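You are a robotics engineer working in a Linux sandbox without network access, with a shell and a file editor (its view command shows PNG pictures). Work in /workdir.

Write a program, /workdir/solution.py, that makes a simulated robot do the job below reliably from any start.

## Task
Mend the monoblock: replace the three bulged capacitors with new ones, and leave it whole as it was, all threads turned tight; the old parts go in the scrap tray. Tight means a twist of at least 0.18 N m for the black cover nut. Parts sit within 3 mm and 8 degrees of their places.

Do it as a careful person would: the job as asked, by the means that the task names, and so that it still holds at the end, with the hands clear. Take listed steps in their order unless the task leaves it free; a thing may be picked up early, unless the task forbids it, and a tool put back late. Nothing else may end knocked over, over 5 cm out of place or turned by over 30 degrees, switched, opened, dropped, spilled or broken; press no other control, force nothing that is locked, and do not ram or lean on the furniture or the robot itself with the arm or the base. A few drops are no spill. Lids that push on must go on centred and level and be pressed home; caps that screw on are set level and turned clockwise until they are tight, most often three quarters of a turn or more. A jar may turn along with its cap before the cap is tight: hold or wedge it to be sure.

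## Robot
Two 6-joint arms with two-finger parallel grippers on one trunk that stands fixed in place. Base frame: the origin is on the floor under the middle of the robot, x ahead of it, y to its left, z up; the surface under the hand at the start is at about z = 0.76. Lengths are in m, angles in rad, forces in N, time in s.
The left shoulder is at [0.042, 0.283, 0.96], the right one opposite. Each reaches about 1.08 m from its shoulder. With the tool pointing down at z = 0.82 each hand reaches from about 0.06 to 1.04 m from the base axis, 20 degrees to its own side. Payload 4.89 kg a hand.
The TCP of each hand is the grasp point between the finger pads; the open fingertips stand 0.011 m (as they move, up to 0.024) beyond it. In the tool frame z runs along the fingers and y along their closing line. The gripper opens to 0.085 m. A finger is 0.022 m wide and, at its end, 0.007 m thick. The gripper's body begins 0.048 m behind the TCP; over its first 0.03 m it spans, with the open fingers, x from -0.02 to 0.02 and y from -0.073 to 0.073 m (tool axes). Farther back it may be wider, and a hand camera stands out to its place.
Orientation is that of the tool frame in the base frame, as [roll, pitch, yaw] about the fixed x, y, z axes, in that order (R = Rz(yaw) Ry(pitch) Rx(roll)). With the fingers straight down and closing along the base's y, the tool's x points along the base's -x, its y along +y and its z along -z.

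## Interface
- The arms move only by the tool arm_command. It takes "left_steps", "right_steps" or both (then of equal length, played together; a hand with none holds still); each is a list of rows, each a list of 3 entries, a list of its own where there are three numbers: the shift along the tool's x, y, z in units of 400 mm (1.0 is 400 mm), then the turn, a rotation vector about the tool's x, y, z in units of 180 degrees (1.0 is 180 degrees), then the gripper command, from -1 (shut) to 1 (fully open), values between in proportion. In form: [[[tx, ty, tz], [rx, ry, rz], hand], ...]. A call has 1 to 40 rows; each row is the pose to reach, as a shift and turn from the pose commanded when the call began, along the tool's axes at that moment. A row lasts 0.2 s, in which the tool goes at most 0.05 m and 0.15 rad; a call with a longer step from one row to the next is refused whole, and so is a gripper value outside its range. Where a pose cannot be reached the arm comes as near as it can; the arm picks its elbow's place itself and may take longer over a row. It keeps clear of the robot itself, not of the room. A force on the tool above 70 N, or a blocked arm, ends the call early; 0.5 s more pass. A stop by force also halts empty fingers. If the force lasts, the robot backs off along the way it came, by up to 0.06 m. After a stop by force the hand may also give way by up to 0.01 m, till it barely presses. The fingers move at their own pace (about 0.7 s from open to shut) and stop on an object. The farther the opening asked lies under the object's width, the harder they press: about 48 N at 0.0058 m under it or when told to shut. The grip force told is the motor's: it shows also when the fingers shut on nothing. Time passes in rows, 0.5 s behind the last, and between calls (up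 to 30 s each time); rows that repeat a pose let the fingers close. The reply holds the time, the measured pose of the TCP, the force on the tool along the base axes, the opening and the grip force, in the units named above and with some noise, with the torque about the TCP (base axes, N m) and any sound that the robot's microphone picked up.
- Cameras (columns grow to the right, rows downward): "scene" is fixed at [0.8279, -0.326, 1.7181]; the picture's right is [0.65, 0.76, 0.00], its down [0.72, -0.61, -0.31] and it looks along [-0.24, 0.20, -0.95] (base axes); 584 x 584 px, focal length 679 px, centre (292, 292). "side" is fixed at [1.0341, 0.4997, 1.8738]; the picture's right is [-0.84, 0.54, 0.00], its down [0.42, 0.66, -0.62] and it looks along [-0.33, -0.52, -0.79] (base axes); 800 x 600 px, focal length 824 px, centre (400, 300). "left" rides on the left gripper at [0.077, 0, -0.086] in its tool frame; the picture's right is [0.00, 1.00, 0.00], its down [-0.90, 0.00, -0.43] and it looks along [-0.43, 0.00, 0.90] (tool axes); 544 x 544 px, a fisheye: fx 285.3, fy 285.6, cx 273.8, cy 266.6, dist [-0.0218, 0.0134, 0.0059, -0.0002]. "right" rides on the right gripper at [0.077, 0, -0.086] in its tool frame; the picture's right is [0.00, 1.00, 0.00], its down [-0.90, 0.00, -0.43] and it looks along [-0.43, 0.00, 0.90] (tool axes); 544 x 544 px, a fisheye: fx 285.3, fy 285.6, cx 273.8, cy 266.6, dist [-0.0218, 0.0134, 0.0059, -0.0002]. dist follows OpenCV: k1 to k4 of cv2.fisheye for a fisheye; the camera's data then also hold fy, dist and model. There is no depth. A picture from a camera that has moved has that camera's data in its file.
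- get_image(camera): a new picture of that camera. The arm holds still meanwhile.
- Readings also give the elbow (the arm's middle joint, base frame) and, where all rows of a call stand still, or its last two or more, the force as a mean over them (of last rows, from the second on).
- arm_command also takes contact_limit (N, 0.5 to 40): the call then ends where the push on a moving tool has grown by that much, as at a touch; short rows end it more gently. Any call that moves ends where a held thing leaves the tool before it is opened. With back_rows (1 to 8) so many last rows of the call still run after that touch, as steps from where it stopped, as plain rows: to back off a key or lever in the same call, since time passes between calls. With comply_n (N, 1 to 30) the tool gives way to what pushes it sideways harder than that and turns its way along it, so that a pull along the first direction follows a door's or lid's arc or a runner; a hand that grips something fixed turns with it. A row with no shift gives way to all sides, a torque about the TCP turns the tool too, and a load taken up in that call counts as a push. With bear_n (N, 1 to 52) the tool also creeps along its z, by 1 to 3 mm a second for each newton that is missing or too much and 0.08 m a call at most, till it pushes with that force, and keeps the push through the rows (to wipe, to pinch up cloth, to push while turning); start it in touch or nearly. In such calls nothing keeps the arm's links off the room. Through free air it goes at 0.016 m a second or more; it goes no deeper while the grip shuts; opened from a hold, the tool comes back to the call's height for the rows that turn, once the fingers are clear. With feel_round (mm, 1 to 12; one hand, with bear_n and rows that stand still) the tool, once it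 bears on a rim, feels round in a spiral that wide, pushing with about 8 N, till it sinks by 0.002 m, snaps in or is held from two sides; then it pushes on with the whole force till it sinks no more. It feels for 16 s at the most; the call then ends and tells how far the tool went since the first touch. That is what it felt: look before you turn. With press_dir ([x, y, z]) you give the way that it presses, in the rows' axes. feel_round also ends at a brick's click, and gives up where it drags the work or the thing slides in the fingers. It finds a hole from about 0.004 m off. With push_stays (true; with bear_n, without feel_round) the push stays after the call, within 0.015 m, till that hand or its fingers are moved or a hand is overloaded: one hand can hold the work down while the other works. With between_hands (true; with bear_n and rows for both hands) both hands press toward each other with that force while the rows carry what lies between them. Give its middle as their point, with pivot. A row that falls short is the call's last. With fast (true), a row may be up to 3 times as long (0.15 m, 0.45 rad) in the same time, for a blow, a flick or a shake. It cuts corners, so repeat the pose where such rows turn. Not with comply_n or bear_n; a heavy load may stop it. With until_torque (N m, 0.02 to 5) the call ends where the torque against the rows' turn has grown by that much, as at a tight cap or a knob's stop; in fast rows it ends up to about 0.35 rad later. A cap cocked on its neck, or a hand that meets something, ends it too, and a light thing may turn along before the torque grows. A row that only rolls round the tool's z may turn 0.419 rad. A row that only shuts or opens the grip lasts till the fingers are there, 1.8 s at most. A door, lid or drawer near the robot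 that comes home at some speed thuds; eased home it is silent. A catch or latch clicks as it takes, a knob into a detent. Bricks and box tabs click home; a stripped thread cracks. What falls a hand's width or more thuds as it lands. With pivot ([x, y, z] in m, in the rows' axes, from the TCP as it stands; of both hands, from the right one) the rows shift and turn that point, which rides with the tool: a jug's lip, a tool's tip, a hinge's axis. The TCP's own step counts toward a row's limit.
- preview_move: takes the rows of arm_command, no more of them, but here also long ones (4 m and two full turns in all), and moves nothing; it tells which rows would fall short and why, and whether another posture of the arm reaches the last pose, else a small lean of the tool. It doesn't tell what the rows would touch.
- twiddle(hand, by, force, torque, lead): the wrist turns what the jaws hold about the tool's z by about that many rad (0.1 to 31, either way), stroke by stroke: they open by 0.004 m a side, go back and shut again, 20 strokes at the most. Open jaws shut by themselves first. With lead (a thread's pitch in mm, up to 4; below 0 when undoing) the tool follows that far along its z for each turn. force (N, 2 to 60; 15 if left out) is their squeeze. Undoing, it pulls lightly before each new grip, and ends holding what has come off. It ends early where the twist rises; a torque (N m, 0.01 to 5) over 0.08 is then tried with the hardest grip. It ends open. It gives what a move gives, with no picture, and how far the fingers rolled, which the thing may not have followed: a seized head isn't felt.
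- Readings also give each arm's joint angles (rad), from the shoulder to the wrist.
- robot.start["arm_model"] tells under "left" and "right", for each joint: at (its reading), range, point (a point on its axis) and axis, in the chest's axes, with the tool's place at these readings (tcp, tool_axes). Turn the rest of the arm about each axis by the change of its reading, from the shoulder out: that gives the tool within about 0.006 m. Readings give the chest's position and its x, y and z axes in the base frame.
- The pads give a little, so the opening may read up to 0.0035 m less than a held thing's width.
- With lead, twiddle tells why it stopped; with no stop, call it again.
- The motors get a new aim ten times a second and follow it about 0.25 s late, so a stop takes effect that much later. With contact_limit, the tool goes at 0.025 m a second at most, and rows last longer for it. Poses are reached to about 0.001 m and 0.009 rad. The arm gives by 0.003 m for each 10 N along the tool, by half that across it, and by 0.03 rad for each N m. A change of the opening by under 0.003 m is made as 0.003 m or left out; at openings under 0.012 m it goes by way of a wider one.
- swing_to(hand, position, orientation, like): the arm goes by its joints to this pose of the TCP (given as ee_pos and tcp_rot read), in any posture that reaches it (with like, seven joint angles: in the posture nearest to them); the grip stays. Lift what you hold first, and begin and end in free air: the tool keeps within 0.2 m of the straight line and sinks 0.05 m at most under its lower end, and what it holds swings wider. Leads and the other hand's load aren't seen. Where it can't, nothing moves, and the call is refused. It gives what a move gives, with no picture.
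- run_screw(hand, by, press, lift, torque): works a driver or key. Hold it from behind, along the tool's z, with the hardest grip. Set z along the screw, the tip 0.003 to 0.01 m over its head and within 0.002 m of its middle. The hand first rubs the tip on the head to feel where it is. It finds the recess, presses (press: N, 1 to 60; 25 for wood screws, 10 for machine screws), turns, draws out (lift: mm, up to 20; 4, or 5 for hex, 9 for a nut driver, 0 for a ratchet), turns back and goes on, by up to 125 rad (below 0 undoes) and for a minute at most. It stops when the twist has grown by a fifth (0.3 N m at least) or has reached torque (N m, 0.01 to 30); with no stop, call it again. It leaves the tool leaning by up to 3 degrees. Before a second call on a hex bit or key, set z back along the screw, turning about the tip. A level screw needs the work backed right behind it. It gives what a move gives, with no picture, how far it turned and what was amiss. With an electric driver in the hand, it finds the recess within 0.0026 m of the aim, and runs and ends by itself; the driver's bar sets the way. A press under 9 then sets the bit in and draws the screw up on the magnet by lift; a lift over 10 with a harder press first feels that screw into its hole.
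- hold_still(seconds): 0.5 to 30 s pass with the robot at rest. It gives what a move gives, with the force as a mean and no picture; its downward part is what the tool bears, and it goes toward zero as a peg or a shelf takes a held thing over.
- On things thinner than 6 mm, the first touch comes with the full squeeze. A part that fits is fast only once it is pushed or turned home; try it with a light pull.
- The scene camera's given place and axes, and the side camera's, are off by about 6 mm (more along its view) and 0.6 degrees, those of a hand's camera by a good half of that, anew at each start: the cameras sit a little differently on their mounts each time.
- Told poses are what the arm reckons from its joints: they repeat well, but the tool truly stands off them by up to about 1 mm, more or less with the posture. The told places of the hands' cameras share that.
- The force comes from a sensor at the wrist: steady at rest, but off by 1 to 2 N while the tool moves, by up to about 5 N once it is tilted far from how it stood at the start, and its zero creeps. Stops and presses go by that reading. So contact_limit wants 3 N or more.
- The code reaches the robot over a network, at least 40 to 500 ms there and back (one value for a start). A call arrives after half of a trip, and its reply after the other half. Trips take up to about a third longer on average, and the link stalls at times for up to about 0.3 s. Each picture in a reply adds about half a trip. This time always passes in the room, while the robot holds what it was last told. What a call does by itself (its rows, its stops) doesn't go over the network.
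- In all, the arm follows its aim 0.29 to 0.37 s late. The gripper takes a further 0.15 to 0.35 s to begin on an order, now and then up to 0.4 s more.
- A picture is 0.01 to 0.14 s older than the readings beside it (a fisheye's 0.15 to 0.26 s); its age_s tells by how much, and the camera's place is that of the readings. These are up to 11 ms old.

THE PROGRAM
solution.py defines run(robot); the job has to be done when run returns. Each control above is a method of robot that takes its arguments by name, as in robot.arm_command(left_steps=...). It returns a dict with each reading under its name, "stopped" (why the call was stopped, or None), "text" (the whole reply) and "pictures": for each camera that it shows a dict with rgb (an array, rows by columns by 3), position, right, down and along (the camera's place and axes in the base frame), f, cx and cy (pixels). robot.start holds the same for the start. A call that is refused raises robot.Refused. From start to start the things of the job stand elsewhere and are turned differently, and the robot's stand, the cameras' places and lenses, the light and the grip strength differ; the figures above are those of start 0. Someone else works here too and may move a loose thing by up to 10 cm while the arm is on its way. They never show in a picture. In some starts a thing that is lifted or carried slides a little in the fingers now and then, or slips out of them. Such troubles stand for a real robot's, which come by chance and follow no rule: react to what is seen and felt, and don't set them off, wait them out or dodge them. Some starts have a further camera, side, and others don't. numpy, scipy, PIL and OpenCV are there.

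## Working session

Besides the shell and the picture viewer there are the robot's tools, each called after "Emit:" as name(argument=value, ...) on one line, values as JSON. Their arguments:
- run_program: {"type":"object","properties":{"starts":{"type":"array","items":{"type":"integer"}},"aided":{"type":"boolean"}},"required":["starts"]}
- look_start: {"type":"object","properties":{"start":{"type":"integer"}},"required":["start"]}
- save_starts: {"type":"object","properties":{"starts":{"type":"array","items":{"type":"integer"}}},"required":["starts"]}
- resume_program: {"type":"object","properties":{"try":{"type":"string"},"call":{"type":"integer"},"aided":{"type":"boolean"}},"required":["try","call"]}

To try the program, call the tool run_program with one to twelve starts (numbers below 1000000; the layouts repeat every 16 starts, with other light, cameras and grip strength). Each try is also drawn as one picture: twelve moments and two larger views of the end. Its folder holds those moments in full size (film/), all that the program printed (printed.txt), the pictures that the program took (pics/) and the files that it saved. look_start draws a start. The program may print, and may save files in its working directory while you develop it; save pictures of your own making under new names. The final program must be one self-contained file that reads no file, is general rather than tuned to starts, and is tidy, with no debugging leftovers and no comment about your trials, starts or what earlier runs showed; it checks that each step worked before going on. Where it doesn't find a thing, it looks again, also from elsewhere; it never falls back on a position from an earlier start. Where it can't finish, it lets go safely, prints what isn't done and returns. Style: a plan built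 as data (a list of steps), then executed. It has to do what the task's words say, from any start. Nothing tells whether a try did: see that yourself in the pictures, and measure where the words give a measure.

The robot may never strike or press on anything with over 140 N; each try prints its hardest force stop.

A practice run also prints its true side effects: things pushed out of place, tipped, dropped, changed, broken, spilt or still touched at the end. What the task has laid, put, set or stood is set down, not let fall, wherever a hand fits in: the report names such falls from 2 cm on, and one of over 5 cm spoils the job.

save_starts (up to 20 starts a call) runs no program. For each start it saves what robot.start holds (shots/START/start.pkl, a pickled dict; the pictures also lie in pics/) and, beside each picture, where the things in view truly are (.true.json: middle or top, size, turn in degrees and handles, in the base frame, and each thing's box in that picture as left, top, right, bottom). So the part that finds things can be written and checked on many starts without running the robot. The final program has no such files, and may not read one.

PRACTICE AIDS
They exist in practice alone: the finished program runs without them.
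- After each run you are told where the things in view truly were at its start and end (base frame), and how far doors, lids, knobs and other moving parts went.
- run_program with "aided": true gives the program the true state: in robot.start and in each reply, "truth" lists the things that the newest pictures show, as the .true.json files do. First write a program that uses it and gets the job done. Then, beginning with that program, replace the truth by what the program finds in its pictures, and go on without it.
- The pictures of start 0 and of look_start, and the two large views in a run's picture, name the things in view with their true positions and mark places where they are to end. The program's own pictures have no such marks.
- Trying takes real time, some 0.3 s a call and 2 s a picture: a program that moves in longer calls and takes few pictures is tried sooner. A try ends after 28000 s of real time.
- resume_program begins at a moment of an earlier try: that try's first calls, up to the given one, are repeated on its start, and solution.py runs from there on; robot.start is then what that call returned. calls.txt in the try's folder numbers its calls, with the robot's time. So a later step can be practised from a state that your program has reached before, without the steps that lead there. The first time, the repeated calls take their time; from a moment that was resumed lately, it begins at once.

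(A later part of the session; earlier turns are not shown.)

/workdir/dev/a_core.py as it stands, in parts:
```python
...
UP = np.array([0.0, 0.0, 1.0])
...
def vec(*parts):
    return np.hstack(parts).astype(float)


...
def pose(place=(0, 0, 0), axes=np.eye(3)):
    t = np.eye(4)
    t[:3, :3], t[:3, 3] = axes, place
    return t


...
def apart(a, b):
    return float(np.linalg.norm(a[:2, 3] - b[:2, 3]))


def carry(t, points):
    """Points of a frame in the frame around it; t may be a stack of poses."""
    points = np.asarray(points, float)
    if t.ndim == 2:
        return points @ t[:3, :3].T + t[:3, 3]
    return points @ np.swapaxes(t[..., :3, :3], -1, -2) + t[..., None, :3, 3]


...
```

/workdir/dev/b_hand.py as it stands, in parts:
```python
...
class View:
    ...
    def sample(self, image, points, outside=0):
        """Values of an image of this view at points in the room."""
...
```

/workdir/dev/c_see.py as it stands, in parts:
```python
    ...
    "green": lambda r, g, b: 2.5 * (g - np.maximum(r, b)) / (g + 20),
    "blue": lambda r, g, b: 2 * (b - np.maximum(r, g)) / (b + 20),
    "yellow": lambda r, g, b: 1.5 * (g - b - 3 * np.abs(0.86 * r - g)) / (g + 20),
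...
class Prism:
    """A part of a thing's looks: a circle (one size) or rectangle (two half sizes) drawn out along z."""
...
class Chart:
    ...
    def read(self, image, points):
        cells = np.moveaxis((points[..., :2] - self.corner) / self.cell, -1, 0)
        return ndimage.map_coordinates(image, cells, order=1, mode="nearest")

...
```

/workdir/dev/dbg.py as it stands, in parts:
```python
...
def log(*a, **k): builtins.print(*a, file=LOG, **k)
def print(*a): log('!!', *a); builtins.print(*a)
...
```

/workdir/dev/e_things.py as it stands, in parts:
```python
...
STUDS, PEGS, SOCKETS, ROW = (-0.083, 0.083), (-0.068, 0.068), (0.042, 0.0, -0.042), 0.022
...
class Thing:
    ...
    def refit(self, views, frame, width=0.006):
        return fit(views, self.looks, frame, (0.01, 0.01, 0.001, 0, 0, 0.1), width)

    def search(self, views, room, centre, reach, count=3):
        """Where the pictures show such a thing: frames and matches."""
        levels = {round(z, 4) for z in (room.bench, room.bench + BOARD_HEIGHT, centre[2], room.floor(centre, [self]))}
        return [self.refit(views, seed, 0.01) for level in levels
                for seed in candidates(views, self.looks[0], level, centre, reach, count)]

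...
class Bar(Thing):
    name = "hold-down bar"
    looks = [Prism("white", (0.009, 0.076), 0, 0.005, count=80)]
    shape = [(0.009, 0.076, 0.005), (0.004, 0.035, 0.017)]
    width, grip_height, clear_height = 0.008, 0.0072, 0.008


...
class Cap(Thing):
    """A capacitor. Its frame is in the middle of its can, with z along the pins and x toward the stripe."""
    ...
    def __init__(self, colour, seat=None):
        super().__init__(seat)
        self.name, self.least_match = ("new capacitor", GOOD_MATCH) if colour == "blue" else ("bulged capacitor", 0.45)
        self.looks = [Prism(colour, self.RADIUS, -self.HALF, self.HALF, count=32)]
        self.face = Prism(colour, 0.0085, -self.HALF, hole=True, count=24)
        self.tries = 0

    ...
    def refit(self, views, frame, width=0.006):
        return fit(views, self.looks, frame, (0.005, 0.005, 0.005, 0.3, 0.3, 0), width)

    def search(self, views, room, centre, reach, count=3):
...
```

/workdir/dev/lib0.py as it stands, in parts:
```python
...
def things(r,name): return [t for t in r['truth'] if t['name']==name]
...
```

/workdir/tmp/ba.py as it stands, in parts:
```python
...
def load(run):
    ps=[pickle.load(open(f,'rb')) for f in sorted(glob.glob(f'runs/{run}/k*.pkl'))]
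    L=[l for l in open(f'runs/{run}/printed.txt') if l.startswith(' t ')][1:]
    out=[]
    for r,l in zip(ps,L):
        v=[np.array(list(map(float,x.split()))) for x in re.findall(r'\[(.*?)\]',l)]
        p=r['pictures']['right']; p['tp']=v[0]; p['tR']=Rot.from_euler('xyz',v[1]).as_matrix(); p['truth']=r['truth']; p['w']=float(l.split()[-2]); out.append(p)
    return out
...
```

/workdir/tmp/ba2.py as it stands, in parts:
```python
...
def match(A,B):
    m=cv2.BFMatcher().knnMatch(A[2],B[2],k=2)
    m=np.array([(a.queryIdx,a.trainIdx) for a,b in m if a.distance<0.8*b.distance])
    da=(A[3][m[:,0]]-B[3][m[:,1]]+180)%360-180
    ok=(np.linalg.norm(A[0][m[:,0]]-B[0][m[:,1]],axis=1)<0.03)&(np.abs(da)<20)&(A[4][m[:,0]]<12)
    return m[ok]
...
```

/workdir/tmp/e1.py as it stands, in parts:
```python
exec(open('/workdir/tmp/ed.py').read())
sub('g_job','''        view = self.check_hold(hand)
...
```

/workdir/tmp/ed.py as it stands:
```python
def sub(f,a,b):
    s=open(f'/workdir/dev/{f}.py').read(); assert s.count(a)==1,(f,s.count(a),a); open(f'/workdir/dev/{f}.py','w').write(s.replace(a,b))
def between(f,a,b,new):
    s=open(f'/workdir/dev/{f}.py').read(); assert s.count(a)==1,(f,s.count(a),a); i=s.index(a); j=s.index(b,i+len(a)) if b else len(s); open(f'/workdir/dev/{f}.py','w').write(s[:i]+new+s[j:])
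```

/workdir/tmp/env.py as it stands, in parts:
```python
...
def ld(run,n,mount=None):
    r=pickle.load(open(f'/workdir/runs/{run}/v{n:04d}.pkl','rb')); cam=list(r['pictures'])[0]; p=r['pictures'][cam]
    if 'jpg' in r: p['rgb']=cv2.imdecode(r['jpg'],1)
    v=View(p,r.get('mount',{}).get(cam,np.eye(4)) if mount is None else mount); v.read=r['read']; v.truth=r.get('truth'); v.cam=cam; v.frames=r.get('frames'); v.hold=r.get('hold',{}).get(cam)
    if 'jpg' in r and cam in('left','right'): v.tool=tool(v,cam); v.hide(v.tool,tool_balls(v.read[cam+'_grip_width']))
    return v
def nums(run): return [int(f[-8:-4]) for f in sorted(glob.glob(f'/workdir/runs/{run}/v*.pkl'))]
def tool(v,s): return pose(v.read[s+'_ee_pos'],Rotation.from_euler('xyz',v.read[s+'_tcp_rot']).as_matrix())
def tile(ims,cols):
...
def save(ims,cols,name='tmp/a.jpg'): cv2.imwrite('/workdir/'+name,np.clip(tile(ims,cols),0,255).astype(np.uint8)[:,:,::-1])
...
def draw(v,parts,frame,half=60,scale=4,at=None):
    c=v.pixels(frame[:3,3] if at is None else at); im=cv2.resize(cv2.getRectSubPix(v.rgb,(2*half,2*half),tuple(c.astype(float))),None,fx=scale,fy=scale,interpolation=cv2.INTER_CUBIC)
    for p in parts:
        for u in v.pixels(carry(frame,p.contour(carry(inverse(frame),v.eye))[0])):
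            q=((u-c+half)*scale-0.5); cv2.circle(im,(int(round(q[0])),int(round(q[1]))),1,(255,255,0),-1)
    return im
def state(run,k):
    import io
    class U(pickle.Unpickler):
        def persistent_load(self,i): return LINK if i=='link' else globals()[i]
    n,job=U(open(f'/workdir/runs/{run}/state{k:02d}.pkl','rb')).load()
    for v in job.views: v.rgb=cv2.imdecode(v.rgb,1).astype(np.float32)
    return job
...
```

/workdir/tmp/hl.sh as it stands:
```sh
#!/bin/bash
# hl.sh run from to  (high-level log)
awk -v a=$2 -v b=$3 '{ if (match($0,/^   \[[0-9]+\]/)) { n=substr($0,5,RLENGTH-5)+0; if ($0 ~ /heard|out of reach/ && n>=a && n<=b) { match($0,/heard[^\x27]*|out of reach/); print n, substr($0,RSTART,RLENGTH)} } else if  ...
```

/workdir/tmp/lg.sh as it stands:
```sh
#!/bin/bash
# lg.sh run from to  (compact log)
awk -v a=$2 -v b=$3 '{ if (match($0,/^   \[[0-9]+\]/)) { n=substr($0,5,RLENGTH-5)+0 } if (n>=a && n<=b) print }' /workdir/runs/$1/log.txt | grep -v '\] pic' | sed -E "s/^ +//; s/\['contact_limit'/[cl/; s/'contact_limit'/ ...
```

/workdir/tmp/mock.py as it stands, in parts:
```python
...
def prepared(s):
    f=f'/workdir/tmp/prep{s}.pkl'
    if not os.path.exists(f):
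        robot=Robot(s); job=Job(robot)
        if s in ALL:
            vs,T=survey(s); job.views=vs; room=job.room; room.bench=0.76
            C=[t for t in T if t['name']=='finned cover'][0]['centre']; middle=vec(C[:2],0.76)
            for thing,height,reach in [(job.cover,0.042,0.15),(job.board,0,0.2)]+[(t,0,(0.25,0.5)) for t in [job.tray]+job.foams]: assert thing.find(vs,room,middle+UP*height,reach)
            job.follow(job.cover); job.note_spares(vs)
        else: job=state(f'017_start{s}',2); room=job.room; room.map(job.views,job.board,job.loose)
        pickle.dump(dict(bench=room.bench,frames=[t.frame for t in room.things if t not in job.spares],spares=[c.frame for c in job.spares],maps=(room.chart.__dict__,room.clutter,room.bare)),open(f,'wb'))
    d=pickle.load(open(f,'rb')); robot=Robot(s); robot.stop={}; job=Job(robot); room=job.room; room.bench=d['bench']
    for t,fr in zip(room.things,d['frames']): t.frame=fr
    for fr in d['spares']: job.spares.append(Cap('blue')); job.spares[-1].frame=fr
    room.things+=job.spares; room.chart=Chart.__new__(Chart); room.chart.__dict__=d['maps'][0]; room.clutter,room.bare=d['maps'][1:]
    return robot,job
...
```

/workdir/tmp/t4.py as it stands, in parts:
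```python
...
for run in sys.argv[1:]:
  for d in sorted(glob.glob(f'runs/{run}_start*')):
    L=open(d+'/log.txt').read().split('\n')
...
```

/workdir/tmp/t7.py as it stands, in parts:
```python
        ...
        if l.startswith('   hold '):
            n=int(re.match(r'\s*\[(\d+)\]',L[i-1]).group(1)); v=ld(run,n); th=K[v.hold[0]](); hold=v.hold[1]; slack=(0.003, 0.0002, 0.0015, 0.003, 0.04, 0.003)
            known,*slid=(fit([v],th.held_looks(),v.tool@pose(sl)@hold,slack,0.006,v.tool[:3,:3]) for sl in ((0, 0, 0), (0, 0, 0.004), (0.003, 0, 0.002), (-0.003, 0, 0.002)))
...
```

View /workdir/tmp/a.jpg

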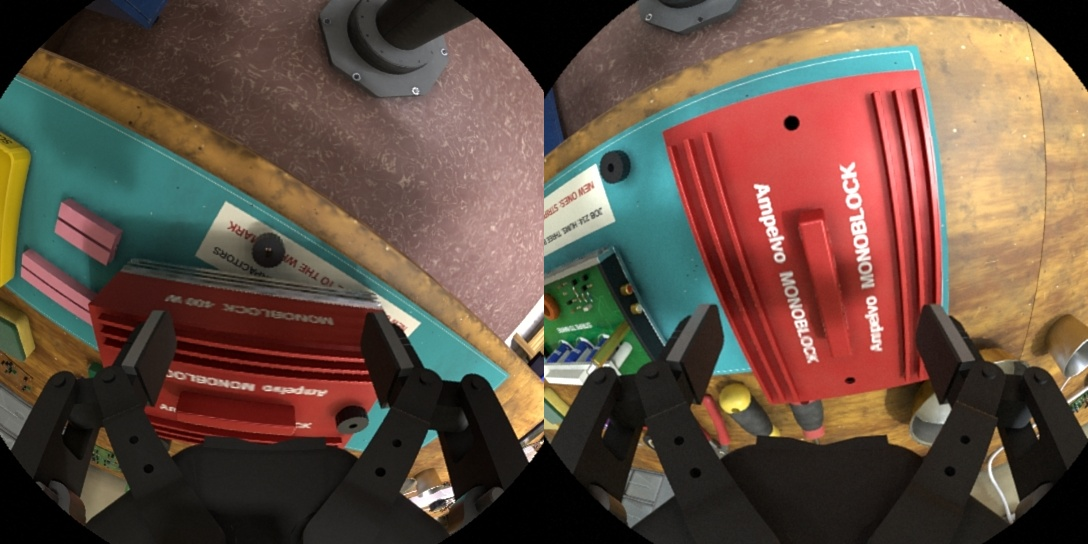

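```bash
cd /workdir; bash tmp/lg.sh 020_start7 166 173 130; echo; for s in 9 10; do n=$(bash tmp/hl.sh 020_start$s 0 2000 | grep slipped | cut -d' ' -f1); bash tmp/lg.sh 020_start$s $((n-3)) $n 130;  bash tmp/hl.sh 020_start$s $((n+1)) $((n+45)); echo; done; for s in 2 11 15; do bash tmp/hl.sh 020_start$s 0 2000 | grep -B3 -A3 '!! fit'; echo; done
```

```text
[166] 351.3 R n2 0.8376 -0.0095 0.8991 y1.566 F -0.4 -0.4 0.2 Tz 0.01 w 0.0253 0.0 {cl: 5} 
[167] 354.0 R n8 0.8375 -0.0098 0.8767 y1.566 F -0.3 -0.1 0.7 Tz 0.0 w 0.0253 0.0 {cl: 4.0} 
[168] 355.8 R n1 0.8375 -0.0098 0.8769 y1.568 F -0.7 0.0 0.5 Tz 0.0 w 0.0121 43.9  
[169] 358.2 R n17 0.8380 -0.0098 0.9065 y1.566 F -0.6 0.0 -0.3 Tz -0.01 w 0.0 31.8 {cl: 15} STOP8 the held thing left the tool; th
!! lift off the cover: the cover slipped out of the fingers
[170] 359.5 R n1 0.8379 -0.0098 0.9065 y1.566 F -0.7 -0.1 -0.3 Tz -0.01 w 0.0 31.4  
[171] 361.1 R n1 0.8379 -0.0098 0.9065 y1.566 F -0.5 -0.2 -0.3 Tz -0.01 w 0.0079 0.0  
[172] 363.3 R n6 0.8379 -0.0097 0.9364 y1.566 F -0.8 0.2 -0.1 Tz -0.01 w 0.0079 0.1 {cl: 15} 
[173] 367.2 R n14 0.4995 -0.4497 1.0502 y0.002 F -0.3 0.2 0.4 Tz 0.0 w 0.0079 0.0  

[656] 1181.4 L n8 0.5692 0.0709 0.7992 y-1.568 F -0.2 0.2 -0.6 Tz 0.0 w 0.0367 0.0 {cl: 4.0} 
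[657] 1183.4 L n1 0.5691 0.0709 0.7993 y-1.568 F 0.1 0.0 -0.7 Tz 0.0 w 0.024 24.6  
[658] 1185.3 L n5 0.5691 0.0708 0.8183 y-1.568 F -0.2 0.7 -2.0 Tz -0.01 w 0.024 25.3 {cl: 15} 
[659] 1188.0 L n34 0.5901 0.0626 0.8930 y-0.910 F -0.3 0.3 -1.1 Tz 0.0 w 0.0167 0.0  ['heard: thud', 'stopped in row 10 (left hand
!! screw a cover nut tight: the cover nut slipped out of the fingers
662 nut_work cover nut<.589 .062 .865 y-52.1> -> (left .000 2.8000) 
668 locate left cover<.688 -.060 .802 y0.1> [0. 0.083 0.053]
674 locate left cover nut<.581 .066 .771 y0.0>
674 choose cover nut<.581 .066 .771 y0.0> -> (left <.000 .000 .027 y180.0> .037) cpu 0.0
676 sight cover nut<.581 .066 .771 y0.0> -> <.581 .066 .771 y-0.0> m0.82
682 hold cover nut match 0.95 shift [-0.79 -0.01 0.13] turn [-0. 0.21 0. ]
682 sight cover<.688 -.060 .802 y0.1> -> <.688 -.059 .802 y-0.3> m0.78
686 lower left <.688 .022 .855 y128.1> -> -.001 
689 holds_fast -> True 

[618] 1048.5 L n2 0.7190 0.2103 0.8694 y-0.002 F 0.7 0.3 0.4 Tz -0.02 w 0.0254 0.1  
[619] 1050.8 L n8 0.7197 0.2105 0.8475 y-0.002 F 0.5 0.6 0.1 Tz -0.01 w 0.0254 0.1 {cl: 4.0} 
[620] 1052.3 L n1 0.7195 0.2106 0.8476 y-0.001 F 0.9 0.9 0.1 Tz 0.05 w 0.0121 41.1  
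[621] 1054.1 L n17 0.7192 0.2107 0.8715 y-0.002 F 0.7 0.4 -0.4 Tz -0.02 w 0.0 29.9 {cl: 15} STOP7 the held thing left the tool; th
!! put the cover back: the cover slipped out of the fingers
630 locate left chassis<.738 -.059 .771 y0.2> [0. 0. 0.022]
636 locate left cover<.719 .210 .771 y-90.4>
636 choose cover<.719 .210 .771 y-90.4> -> (left <.000 .000 .075 y-90.0> .025) cpu 0.0
638 sight cover<.719 .210 .771 y-90.4> -> <.719 .210 .771 y-90.2> m0.97
647 hold cover match 0.89 shift [-0.02 -0.04 -0.5 ] turn [-0.01 0.01 -0.03]
653 lower left <.738 -.059 .801 y0.2> .053 -> .000 
656 == step 14 screw a cover nut tight call 656 wall 2287
656 nut_work cover nut<.618 .070 .772 y-90.0> -> (left .000 2.8000) 
662 locate left cover<.738 -.058 .801 y0.1> [0. 0.083 0.053]

438 choose newC<1.0318 -.162 .764 y-110.3 z[-0.35 -0.94 0. ]> -> None cpu 0.0
438 choose newC<1.0318 -.162 .764 y-110.3 z[-0.35 -0.94 0. ]> -> None cpu 0.2
438 choose newC<1.0318 -.162 .764 y-110.3 z[-0.35 -0.94 0. ]> -> None cpu 0.2
438 !! fit a newC: a newC lies where the hands cannot take it
453 locate right newC<.755 .026 .782 y-74.8 z[-0.4 0.92 -0.02]>
453 examine -> (newC<.755 .026 .782 y-66.9 z[-0.39 0.92 -0. ]> False) 
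453 choose newC<.755 .026 .782 y-66.9 z[-0.39 0.92 -0. ]> -> None cpu 0.1

463 choose newC<.986 -.199 .775 y-0.0> -> None cpu 0.2
463 choose newC<.986 -.199 .775 y-0.0> -> (right <-.003 -.011 .017 y-105.0 z[ 0.18 0.67 -0.72]> .038) cpu 0.2
465 sight newC<.986 -.199 .775 y-0.0> -> <.986 -.197 .775 y-0.0> m0.61
466 !! fit a newC: something is in the fingers' way to the newC
475 locate right newC<.986 -.199 .776 y-0.0 z[0. 0.01 1. ]>
475 examine -> (newC<.986 -.199 .776 y-0.0> False) 
475 choose newC<.986 -.199 .776 y-0.0> [] [] -> None cpu 0.0

465 choose newC<.777 .150 .784 y-129.7 z[ 0.64 0.77 -0. ]> -> None cpu 0.1
465 choose newC<.777 .150 .784 y-129.7 z[ 0.64 0.77 -0. ]> -> (right <-.016 .000 -.006 y0.0 z[0.92 0. 0.39]> .038) cpu 1.0
467 sight newC<.777 .150 .784 y-129.7 z[ 0.64 0.77 -0. ]> -> None m0.00
467 !! fit a newC: the newC is no longer where it was
488 locate right newC<.765 .234 .784 y-13.1 z[-0.87 0.49 -0.05]>
488 examine -> (newC<.765 .234 .784 y-30.1 z[-0.87 0.5 -0. ]> False) 
488 choose newC<.765 .234 .784 y-30.1 z[-0.87 0.5 -0. ]> -> None cpu 0.0
```

```bash
cd /workdir; bash tmp/hl.sh 020_start2 395 460 | grep -v choose; cat > tmp/t1.py <<'E'
exec(open('/workdir/tmp/env.py').read())
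ims=[]
job=state('020_start2',2); print([(c.frame[:3,3].round(3)) for c in job.spares])
run='020_start2'; ns=[k for k in nums(run) if k<=438][-3:]; vs=[ld(run,n) for n in ns]
c=Cap('blue'); F=c.search(vs,job.room,vec(1.0318,-.162,.77),0.13); print([(f[:3,3].round(3),round(m,2)) for f,m in F])
for v in vs[:2]: ims.append(draw(v,c.looks,F[0][0],70,3))
run='019_start2'; n0=[int(l.split()[-3]) for l in open(f'runs/{run}/log.txt') if l.startswith('== step 12')][0]
ns=[k for k in nums(run) if k>n0][3:6]; job=state(run,12)
for n in ns[:2]:
    v=ld(run,n); ims.append(draw(v,[],job.bar.frame,140,1.5))
    print(v.sample(v.rgb,carry(job.bar.frame,[(0,0,0.017),(0,0.055,0.005),(0,-0.055,0.005),(0.02,0.07,0),(-0.02,0.07,0),(0.02,-0.07,0)])).round())
save(ims,4)
E
python3 tmp/t1.py
```

```text
398 hold newC match 0.63 shift [-0.86 0.06 0.18] turn [0.01 0.28 0. ]
398 sight chassis<.838 -.010 .770 y0.0> -> <.837 -.011 .770 y0.5> m0.80
404 lower right <.860 .031 .807 y90.0> .007 -> .005 
405 heard: snap
414 locate right chassis<.838 -.011 .770 y0.4> [0.022 0.042 0.052]
414 == step 10 fit a newC call 414 wall 1557
438 locate right newC<1.0321 -.163 .764 y-108.4 z[ 0.4 0.91 -0.07]>
438 examine -> (newC<1.0318 -.162 .764 y-110.3 z[-0.35 -0.94 0. ]> False) 
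438 !! fit a newC: a newC lies where the hands cannot take it
453 locate right newC<.755 .026 .782 y-74.8 z[-0.4 0.92 -0.02]>
453 examine -> (newC<.755 .026 .782 y-66.9 z[-0.39 0.92 -0. ]> False) 
455 sight newC<.755 .026 .782 y-66.9 z[-0.39 0.92 -0. ]> -> <.756 .026 .782 y-66.9 z[-0.39 0.92 -0. ]> m0.68
[array([0.944, 0.025, 0.772]), array([ 0.733, -0.167,  0.783]), array([ 0.827, -0.142,  0.783]), array([ 1.026, -0.175,  0.767])]
[(array([ 1.032, -0.163,  0.764]), 0.31)]
[[217. 220. 220.]
 [218. 221. 219.]
 [173. 177. 176.]
 [209. 212. 206.]
 [229. 232. 227.]
 [166. 169. 162.]]
[[202. 205. 203.]
 [208. 212. 209.]
 [191. 195. 194.]
 [213. 215. 207.]
 [208. 215. 211.]
 [176. 181. 175.]]
```

View /workdir/tmp/a.jpg

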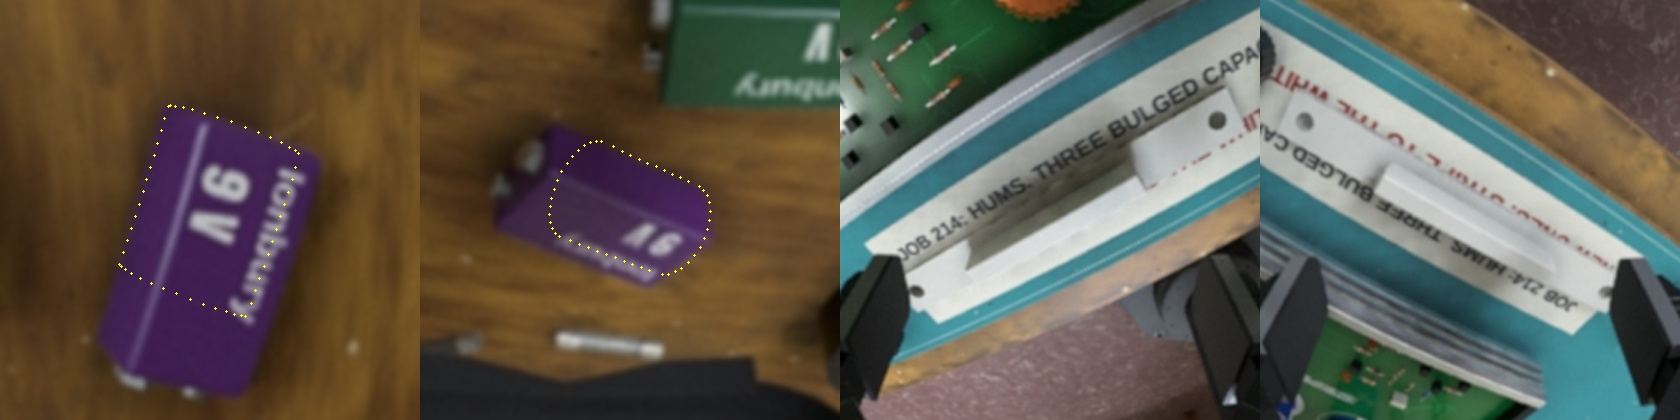

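```bash
cd /workdir; cat > tmp/t8.py <<'E'
exec(open('/workdir/tmp/env.py').read())
import re
# estimated hold vs truth for held things
N={'cover nut':('black cover nut',0.007),'cover':('finned cover',0.033),'hold-down bar':('clamp bar',0.0085),'new capacitor':('new capacitor',0.0035),'bulged capacitor':('bulged capacitor',0.002)}
for run in sys.argv[1:]:
  for d in sorted(glob.glob(f'runs/{run}_start*')):
    L=open(d+'/log.txt').read().split('\n'); out=[]
    for i,l in enumerate(L):
        if l.startswith('   hold '):
            n=int(re.match(r'\s*\[(\d+)\]',L[i-1]).group(1)); r=pickle.load(open(f'{d}/v{n:04d}.pkl','rb')); cam=list(r['pictures'])[0]
            name,hold=r['hold'][cam]; T=pose(r['read'][cam+'_ee_pos'],Rotation.from_euler('xyz',r['read'][cam+'_tcp_rot']).as_matrix())
            c=carry(T@hold,UP*N[name][1]); ts=[t for t in r.get('truth',[]) if t['name']==N[name][0]]
            if not ts: continue
            t=min(ts,key=lambda t:np.linalg.norm(t['centre']-c)); e=(t['centre']-c)@T[:3,:3]*1000
            tilt=np.degrees(np.arccos(abs((T@hold)[2,2]))); dt=min(t.get('tilt',0),180-t.get('tilt',0))-tilt
            if np.linalg.norm(e)>2.6 or abs(dt)>3: out.append('%d %s e%s dt%.0f | %s'%(n,name[:9],e.round(1),dt,re.sub(r'\s+',' ',l[l.index('match')+6:])))
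    print(d[5:],len(out)); [print('    ',o) for o in out[:6]]
E
python3 tmp/t8.py 020 019 2>&1 | cut -c1-140
```

```text
020_start0 1
     585 hold-down e[-0.6  0.1  2.9] dt-0 | 0.87 shift [ 0.14 -0.01 0.16] turn [-0. -0.28 -0.01]
020_start10 3
     237 bulged ca e[ 1.8 -0.3  5.9] dt1 | 0.39 shift [2.3 0. 0.67] turn [ 0. -1.22 -0. ]
     364 new capac e[ 2.7 -0.3 -0.7] dt-0 | 0.47 shift [-0.07 0.07 0.06] turn [0.01 0.01 0.01]
     442 new capac e[ 1.7  1.2 -2.1] dt1 | 0.53 shift [-0.13 0.05 0.17] turn [ 0.01 -0.1 0.01]
020_start11 0
020_start12 0
020_start14 0
020_start15 0
020_start2 1
     520 new capac e[ 0.1 -0.4 -2.7] dt-0 | 0.66 shift [-1.01 0.05 0.15] turn [ 0. 0.68 -0. ]
020_start3 0
020_start4 0
020_start7 4
     188 cover e[-1.8 -0.1 -5.2] dt1 | 0.83 shift [-0.72 -0.03 -0.41] turn [-0.01 0.09 -0.04]
     197 cover e[-1.7  0.3 -3.7] dt-0 | 0.82 shift [ 0.06 -0. -0.1 ] turn [-0. -0.01 -0.01]
     262 bulged ca e[ 0.3 -0.4  3.2] dt-0 | 0.27 shift [0. 0. 0.] turn [0. 0. 0.]
     768 cover e[-0.4  0.6  3.9] dt-0 | 0.71 shift [-0.21 -0.02 2.87] turn [-0.01 -0.47 -0.07]
020_start9 2
     592 hold-down e[-1.3  0.1  4.2] dt-0 | 0.84 shift [-0.94 -0.02 0.39] turn [-0. -0.7 -0. ]
     601 hold-down e[ 0.3 -0.2  4.1] dt1 | 0.82 shift [-0.04 0.01 0.15] turn [ 0. -0.26 0.01]
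019_start0 0
019_start1 3
     100 cover nut e[ 0.2  0.4 -2.8] dt-0 | 0.94 shift [-0.34 0.01 -0.06] turn [ 0. 0.02 -0. ]
     444 new capac e[ 1.8 -0.4 -2.1] dt1 | 0.72 shift [-0.4 0.02 0.57] turn [ 0. -0.03 0. ]
     452 new capac e[ 2.5 -0.5 -2.2] dt1 | 0.72 shift [-0.3 0.02 0.39] turn [ 0. -0.01 0. ]
019_start11 16
     250 cover nut e[ 0.9 -0.7  7.8] dt-0 | 0.28 shift [0. 0. 0.] turn [0. 0. 0.]
     259 cover nut e[ 0.4 -0.   7.4] dt-0 | 0.28 shift [0. 0. 0.] turn [0. 0. 0.]
     264 cover nut e[0.4 0.5 6.9] dt-0 | 0.08 shift [0. 0. 0.] turn [0. 0. 0.]
     273 cover nut e[1.1 0.8 7.8] dt-0 | 0.29 shift [0. 0. 0.] turn [0. 0. 0.]
     282 cover nut e[1.1 0.7 7.9] dt-0 | 0.19 shift [0. 0. 0.] turn [0. 0. 0.]
     287 cover nut e[ 0.5 -0.   7.4] dt-0 | 0.23 shift [0. 0. 0.] turn [0. 0. 0.]
019_start13 5
     504 new capac e[ 1.5 -0.6 -2.8] dt-0 | 0.80 shift [-0.16 0.04 0.22] turn [ 0. -0.14 0. ]
     513 new capac e[ 2.1  0.3 -2.6] dt-0 | 0.79 shift [-0.18 0.04 0.2 ] turn [ 0. -0.17 0. ]
     521 new capac e[ 1.2 -0.3 -2.8] dt-0 | 0.81 shift [-0.11 0.03 0.15] turn [ 0. -0.01 0. ]
     547 new capac e[-1.4 -0.2 -1.7] dt6 | 0.44 shift [-1.43 0.03 -0.17] turn [ 0.01 -1.65 -0. ]
     557 new capac e[ 0.8 -0.1 -1.4] dt4 | 0.59 shift [-0.94 0.04 0.43] turn [ 0.01 -2.04 -0. ]
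019_start2 5
     100 cover nut e[-0.7 -0.7  2.8] dt-0 | 0.38 shift [ 0.4 -0.01 0.34] turn [-0. 0.17 0. ]
     540 new capac e[ 2.7 -0.2 -1.5] dt1 | 0.64 shift [-0.2 0.06 0.26] turn [ 0.01 -0.18 0.01]
     549 new capac e[ 2.5 -0.1 -2. ] dt1 | 0.65 shift [-0.28 0.06 0.29] turn [ 0.01 -0.22 0.01]
     557 new capac e[ 2.6 -0.1 -1.8] dt1 | 0.68 shift [-0.25 0.06 0.29] turn [ 0.01 -0.16 0.01]
     587 new capac e[ 1.   0.4 -2.2] dt7 | 0.42 shift [-0.15 0.01 -0.52] turn [ 0. 0.62 -0. ]
019_start5 0
019_start6 0
019_start8 0
```

```bash
cd /workdir; python3 - <<'E'
exec(open('/workdir/tmp/ed.py').read())
sub('c_see','lambda r, g, b: 2 * (b - np.maximum(r, g)) / (b + 20),','lambda r, g, b: 2 * (b - np.maximum(3 * r - 2 * g, g)) / (b + 20),')
E
cat > tmp/t9.py <<'E'
exec(open('/workdir/tmp/env.py').read())
for d in sorted(glob.glob('runs/020_start*')+glob.glob('runs/019_start[1568]')+['runs/019_start13']):
    job=state(d[5:],2); room=job.room; room.things[:]=[t for t in room.things if t not in job.spares]
    T=np.array([t['centre'] for n in nums(d[5:])[:20] for t in pickle.load(open(f'{d}/v{n:04d}.pkl','rb'))['truth'] if t['name']=='new capacitor'])
    F=Cap("blue").search(job.views, room, job.board.frame[:3, 3] + [0.06, 0, 0], (0.22, 0.5), 12)
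    print(d[5:],['%.2f%s'%(m,'' if np.linalg.norm(T-f[:3,3],axis=1).min()<0.008 else ' F%s'%(f[:3,3]-job.chassis.frame[:3,3]).round(2)) for f,m in F[:5]])
E
python3 tmp/t9.py
```

```text
019_start1 ['0.69', '0.60', '0.57', '0.22 F[-0.18 -0.52 -0.  ]', '0.16 F[-0.2  -0.5   0.02]']
019_start13 ['0.71', '0.70', '0.64', '0.16 F[-0.2  -0.39  0.02]', '0.15 F[-0.18 -0.29  0.01]']
019_start5 ['0.70', '0.69', '0.62', '0.16 F[-0.2  -0.39  0.02]', '0.14 F[-0.17 -0.29  0.03]']
019_start6 ['0.75', '0.68', '0.67', '0.21 F[-0.18 -0.52 -0.  ]', '0.16 F[-0.2  -0.39  0.02]']
019_start8 ['0.64', '0.62', '0.46', '0.21 F[-0.18 -0.51 -0.01]', '0.15 F[-0.18 -0.4  -0.01]']
020_start0 ['0.69', '0.66', '0.65', '0.17 F[-0.18 -0.51 -0.  ]', '0.15 F[-0.18 -0.29  0.01]']
020_start10 ['0.73', '0.71', '0.66', '0.19 F[-0.18 -0.51 -0.  ]', '0.17 F[-0.19 -0.29  0.  ]']
020_start11 ['0.72', '0.67', '0.65', '0.18 F[-0.18 -0.29  0.  ]', '0.18 F[-0.18 -0.52 -0.  ]']
020_start12 ['0.74', '0.68', '0.58', '0.20 F[-0.18 -0.52 -0.01]', '0.15 F[-0.18 -0.29  0.  ]']
020_start14 ['0.79', '0.78', '0.67', '0.18 F[-0.19 -0.3  -0.  ]', '0.18 F[-0.18 -0.52 -0.  ]']
020_start15 ['0.74', '0.73', '0.69', '0.18 F[-0.18 -0.51 -0.01]', '0.17 F[-0.2  -0.39  0.02]']
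020_start2 ['0.66', '0.66', '0.63', '0.19 F[-0.18 -0.51 -0.  ]', '0.15 F[-0.18 -0.29  0.01]']
020_start3 ['0.73', '0.67', '0.50', '0.20 F[-0.18 -0.52 -0.01]', '0.17 F[-0.19 -0.3  -0.  ]']
020_start4 ['0.71', '0.70', '0.70', '0.19 F[-0.18 -0.52 -0.01]', '0.16 F[-0.19 -0.29 -0.  ]']
020_start7 ['0.72', '0.65', '0.62', '0.20 F[-0.18 -0.5  -0.01]', '0.20 F[-0.18 -0.52 -0.  ]']
020_start9 ['0.79', '0.75', '0.49', '0.20 F[-0.18 -0.52 -0.  ]', '0.15 F[-0.19 -0.29  0.  ]']
```

```bash
cd /workdir; bash tmp/lg.sh 020_start9 586 612 125; bash tmp/lg.sh 020_start10 230 246 125
```

```text
[586] 1049.7 L n2 0.6470 0.3210 0.8350 y-0.007 F 0.7 0.0 -1.2 Tz 0.0 w 0.0208 0.0  
[587] 1051.3 L n2 0.6473 0.3209 0.8170 y-0.007 F 0.6 0.3 -0.8 Tz 0.01 w 0.0208 0.1 {cl: 5} 
[588] 1053.7 L n8 0.6470 0.3207 0.7943 y-0.007 F 0.1 0.1 -0.7 Tz 0.01 w 0.0208 0.0 {cl: 4.0} 
[589] 1055.0 L n1 0.6471 0.3208 0.7951 y-0.007 F -0.2 0.1 0.2 Tz 0.01 w 0.0081 35.8  
[590] 1056.9 L n5 0.6469 0.3208 0.8149 y-0.007 F 0.2 0.5 -1.8 Tz 0.0 w 0.0081 35.2 {cl: 15} 
[591] 1062.0 L n21 0.7098 -0.0596 0.8817 y-1.568 F 0.1 0.2 -1.1 Tz 0.02 w 0.0081 35.4  
hold hold-down bar match 0.84 shift [-0.94 -0.02  0.39] turn [-0.  -0.7 -0. ]
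[593] 1063.2 L n1 0.7101 -0.0587 0.8817 y-1.567 F 0.5 -0.2 -0.8 Tz 0.02 w 0.0081 35.8  
[594] 1064.6 L n3 0.7097 -0.0584 0.8704 y-1.567 F -0.3 0.6 -1.1 Tz 0.0 w 0.0081 36.1 {cl: 5} 
[595] 1065.8 L n2 0.7107 -0.0596 0.8700 y-1.567 F 0.4 0.4 -0.9 Tz -0.01 w 0.0081 35.5  
[596] 1067.0 L n2 0.7107 -0.0595 0.8702 y-1.567 F 0.3 0.5 -0.7 Tz -0.01 w 0.0081 36.4  
[597] 1068.2 L n2 0.7103 -0.0581 0.8700 y-1.567 F 0.2 -0.2 -0.5 Tz 0.01 w 0.0081 35.7  
[598] 1070.7 L n14 0.7104 -0.0587 0.8609 y-1.570 F 0.0 0.2 -0.5 Tz 0.03 w 0.0081 36.3 {cl: 3.0} STOP9 the force on the tool c
lower left <0.7104 -0.0598 0.8256 y-0.1> 0.0080 -> 0.0039 
[599] 1071.7 L n1 0.7102 -0.0585 0.8812 y-1.569 F 0.6 0.2 -1.8 Tz 0.0 w 0.0081 35.9  
[600] 1073.7 L n6 0.7101 -0.0587 0.8810 y-1.569 F -0.1 -0.1 -0.7 Tz 0.01 w 0.0081 36.0  
hold hold-down bar match 0.82 shift [-0.04  0.01  0.15] turn [ 0.   -0.26  0.01]
[602] 1074.9 L n1 0.7101 -0.0586 0.8809 y-1.569 F 0.0 0.1 -1.0 Tz 0.01 w 0.0081 36.3  
[603] 1076.3 L n3 0.7104 -0.0586 0.8701 y-1.569 F 0.3 0.3 -1.1 Tz 0.02 w 0.0081 35.9 {cl: 5} 
[604] 1077.5 L n2 0.7102 -0.0592 0.8702 y-1.569 F 0.3 0.0 -1.2 Tz 0.01 w 0.0081 35.2  
[605] 1080.0 L n14 0.7102 -0.0591 0.8610 y-1.570 F 0.2 0.3 -0.9 Tz 0.02 w 0.0081 36.1 {cl: 3.0} STOP9 the force on the tool c
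lower left <0.7104 -0.0598 0.8256 y-0.1> 0.0080 -> 0.0038 
[606] 1097.4 L n3 0.7109 -0.0593 0.8599 y-1.594 F 1.2 12.0 7.2 Tz 0.51 w 0.0084 36.2 {'bear_n': 10, 'feel_round': 4} ['the le
[607] 1098.4 L n1 0.7109 -0.0594 0.8599 y-1.594 F 1.2 11.8 7.0 Tz 0.5 w 0.0084 35.7  
[608] 1100.6 L n1 0.7108 -0.0594 0.8599 y-1.587 F 0.1 0.3 -1.0 Tz 0.01 w 0.0208 0.0  
[609] 1102.0 L n3 0.7100 -0.0642 0.8962 y-1.613 F -0.1 0.3 -1.4 Tz 0.01 w 0.0208 0.0  
== step 13 put the cover back call 609 wall 2297
[610] 1105.0 L n10 0.6887 -0.0592 0.8934 y-2.693 F -0.1 0.7 -0.7 Tz 0.0 w 0.0853 0.1  
[612] 1107.2 L n6 0.6885 -0.0591 0.8933 y-0.693 F -0.4 0.1 -1.4 Tz -0.01 w 0.0853 0.1  
[230] 415.3 L n5 0.7160 0.0311 0.8201 y-1.044 F -3.6 0.5 16.7 Tz 0.09 w 0.0 34.0  
[231] 416.6 L n3 0.7160 0.0312 0.8200 y-1.044 F -7.3 2.2 25.2 Tz 0.1 w 0.0 33.5  
[232] 417.8 L n2 0.7160 0.0312 0.8200 y-1.044 F -8.1 2.4 29.1 Tz 0.1 w 0.0 34.1  
[233] 421.6 R n11 0.7616 -0.0225 0.8470 y1.831 F -0.2 0.0 -0.3 Tz 0.0 w 0.025 24.6 {cl: 40} ['heard: pop']
[234] 423.1 L n4 0.7038 0.0490 0.8624 y-1.042 F -0.6 -1.0 -1.4 Tz 0.08 w 0.0 33.7  
[235] 426.3 L n12 0.4996 0.4478 1.0520 y-0.002 F 0.2 0.4 0.4 Tz -0.02 w 0.0 33.9  
[236] 432.4 R n21 0.6678 -0.3929 0.8336 y0.257 F 0.4 -0.2 -0.8 Tz 0.06 w 0.0246 25.0  
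hold bulged capacitor match 0.39 shift [2.3  0.   0.67] turn [ 0.   -1.22 -0.  ]
sight scrap tray<0.7237 -0.3917 0.7723 y0.1> -> <0.7245 -0.3918 0.7723 y0.1> m0.90
[238] 433.5 R n1 0.6712 -0.3923 0.8337 y0.259 F -0.1 0.3 -0.3 Tz 0.05 w 0.0246 24.7  
[239] 434.8 R n3 0.6710 -0.3923 0.8206 y0.259 F 0.3 -0.2 0.0 Tz 0.04 w 0.0246 25.2 {cl: 5} 
[240] 436.0 R n2 0.6747 -0.3923 0.8207 y0.259 F 0.2 -0.1 -0.6 Tz 0.05 w 0.0246 24.5  
[241] 437.1 R n2 0.6739 -0.3932 0.8206 y0.259 F 0.2 0.0 -0.4 Tz 0.05 w 0.0246 25.0  
[242] 438.2 R n2 0.6748 -0.3925 0.8206 y0.259 F -0.2 0.3 -0.3 Tz 0.03 w 0.0246 25.2  
[243] 439.6 R n9 0.6746 -0.3923 0.8191 y0.259 F 0.3 0.6 0.3 Tz 0.03 w 0.0246 24.6 {cl: 3.0} STOP4 the force on the tool chang
lower right <0.6765 -0.3919 0.7983 y0.1> 0.0000 -> 0.0032 
[244] 440.6 R n1 0.6746 -0.3923 0.8191 y0.259 F 0.3 0.3 0.0 Tz 0.04 w 0.0246 24.5  
[245] 441.9 R n1 0.6739 -0.3916 0.8191 y0.259 F 0.2 0.0 -0.3 Tz 0.06 w 0.0363 0.0  
[246] 443.2 R n3 0.6672 -0.3943 0.8583 y0.259 F -0.2 -0.3 -1.0 Tz 0.06 w 0.0363 0.2  
set_down right arr156 arr156 -> True 
```

```bash
cd /workdir; cat > tmp/t1.py <<'E'
exec(open('/workdir/tmp/env.py').read())
ims=[]
def views(run,step,k):
    n0=[int(l.split()[-3]) for l in open(f'runs/{run}/log.txt') if l.startswith('== step %d '%step)][0]
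    return [ld(run,n) for n in [n for n in nums(run) if n>n0][k:k+3]],state(run,step)
for run,step,k in (('019_start2',12,3),('020_start3',12,3),('020_start3',5,0),('020_start9',12,3),('020_start11',5,0),('020_start4',12,3)):
    vs,job=views(run,step,k); b=job.bar; out=[]
    for r in (0,0.002,0.0025,0.003):
        b.looks=Bar.looks[:1]+([Prism('white',r,0.005,y=y,hole=True,count=20) for y in PEGS] if r else [])
        F=b.search(vs,job.room,b.frame[:3,3],0.13); F.sort(key=lambda o:-o[1])
        out.append((r,[('%.2f'%m,round(1000*apart(f,b.frame),1)) for f,m in F[:1]+[o for o in F if apart(o[0],b.frame)>0.01][:1]],'%.2f'%b.refit(vs,b.frame)[1]))
    print(run,step,*out)
    fr=b.refit(vs,b.frame)[0]
    ims.append(draw(vs[0],b.looks,fr,30,4,carry(fr,(0,0.068,0.005))))
save(ims,6)
E
python3 tmp/t1.py
```

```text
019_start2 12 (0, [('0.44', 16.9), ('0.44', 16.9)], '0.30') (0.002, [('0.32', 12.3), ('0.32', 12.3)], '0.31') (0.0025, [('0.33', 16.6), ('0.33', 16.6)], '0.36') (0.003, [('0.34', 16.7), ('0.34', 16.7)], '0.41')
020_start3 12 (0, [('0.69', 0.4), ('0.09', 203.4)], '0.69') (0.002, [('0.59', 0.7), ('0.12', 198.9)], '0.59') (0.0025, [('0.59', 0.7), ('0.11', 199.4)], '0.59') (0.003, [('0.62', 0.5), ('0.10', 199.5)], '0.62')
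020_start3 5 (0, [('0.65', 0.2), ('0.50', 117.0)], '0.65') (0.002, [('0.54', 3.0), ('0.46', 114.4)], '0.53') (0.0025, [('0.52', 1.3), ('0.47', 114.4)], '0.52') (0.003, [('0.54', 0.7), ('0.47', 114.4)], '0.54')
020_start9 12 (0, [('0.69', 0.9), ('0.09', 147.4)], '0.69') (0.002, [('0.54', 1.4), ('0.10', 147.1)], '0.42') (0.0025, [('0.54', 1.0), ('0.10', 146.9)], '0.48') (0.003, [('0.54', 0.6), ('0.09', 147.0)], '0.60')
020_start11 5 (0, [('0.58', 0.8), ('0.51', 117.7)], '0.58') (0.002, [('0.45', 0.8), ('0.42', 117.4)], '0.45') (0.0025, [('0.47', 0.7), ('0.44', 117.5)], '0.48') (0.003, [('0.51', 0.7), ('0.44', 117.5)], '0.51')
020_start4 12 (0, [('0.68', 2.0), ('0.22', 33.2)], '0.68') (0.002, [('0.56', 2.0), ('0.17', 40.6)], '0.56') (0.0025, [('0.60', 2.0), ('0.17', 33.2)], '0.60') (0.003, [('0.67', 2.0), ('0.18', 33.0)], '0.67')
```

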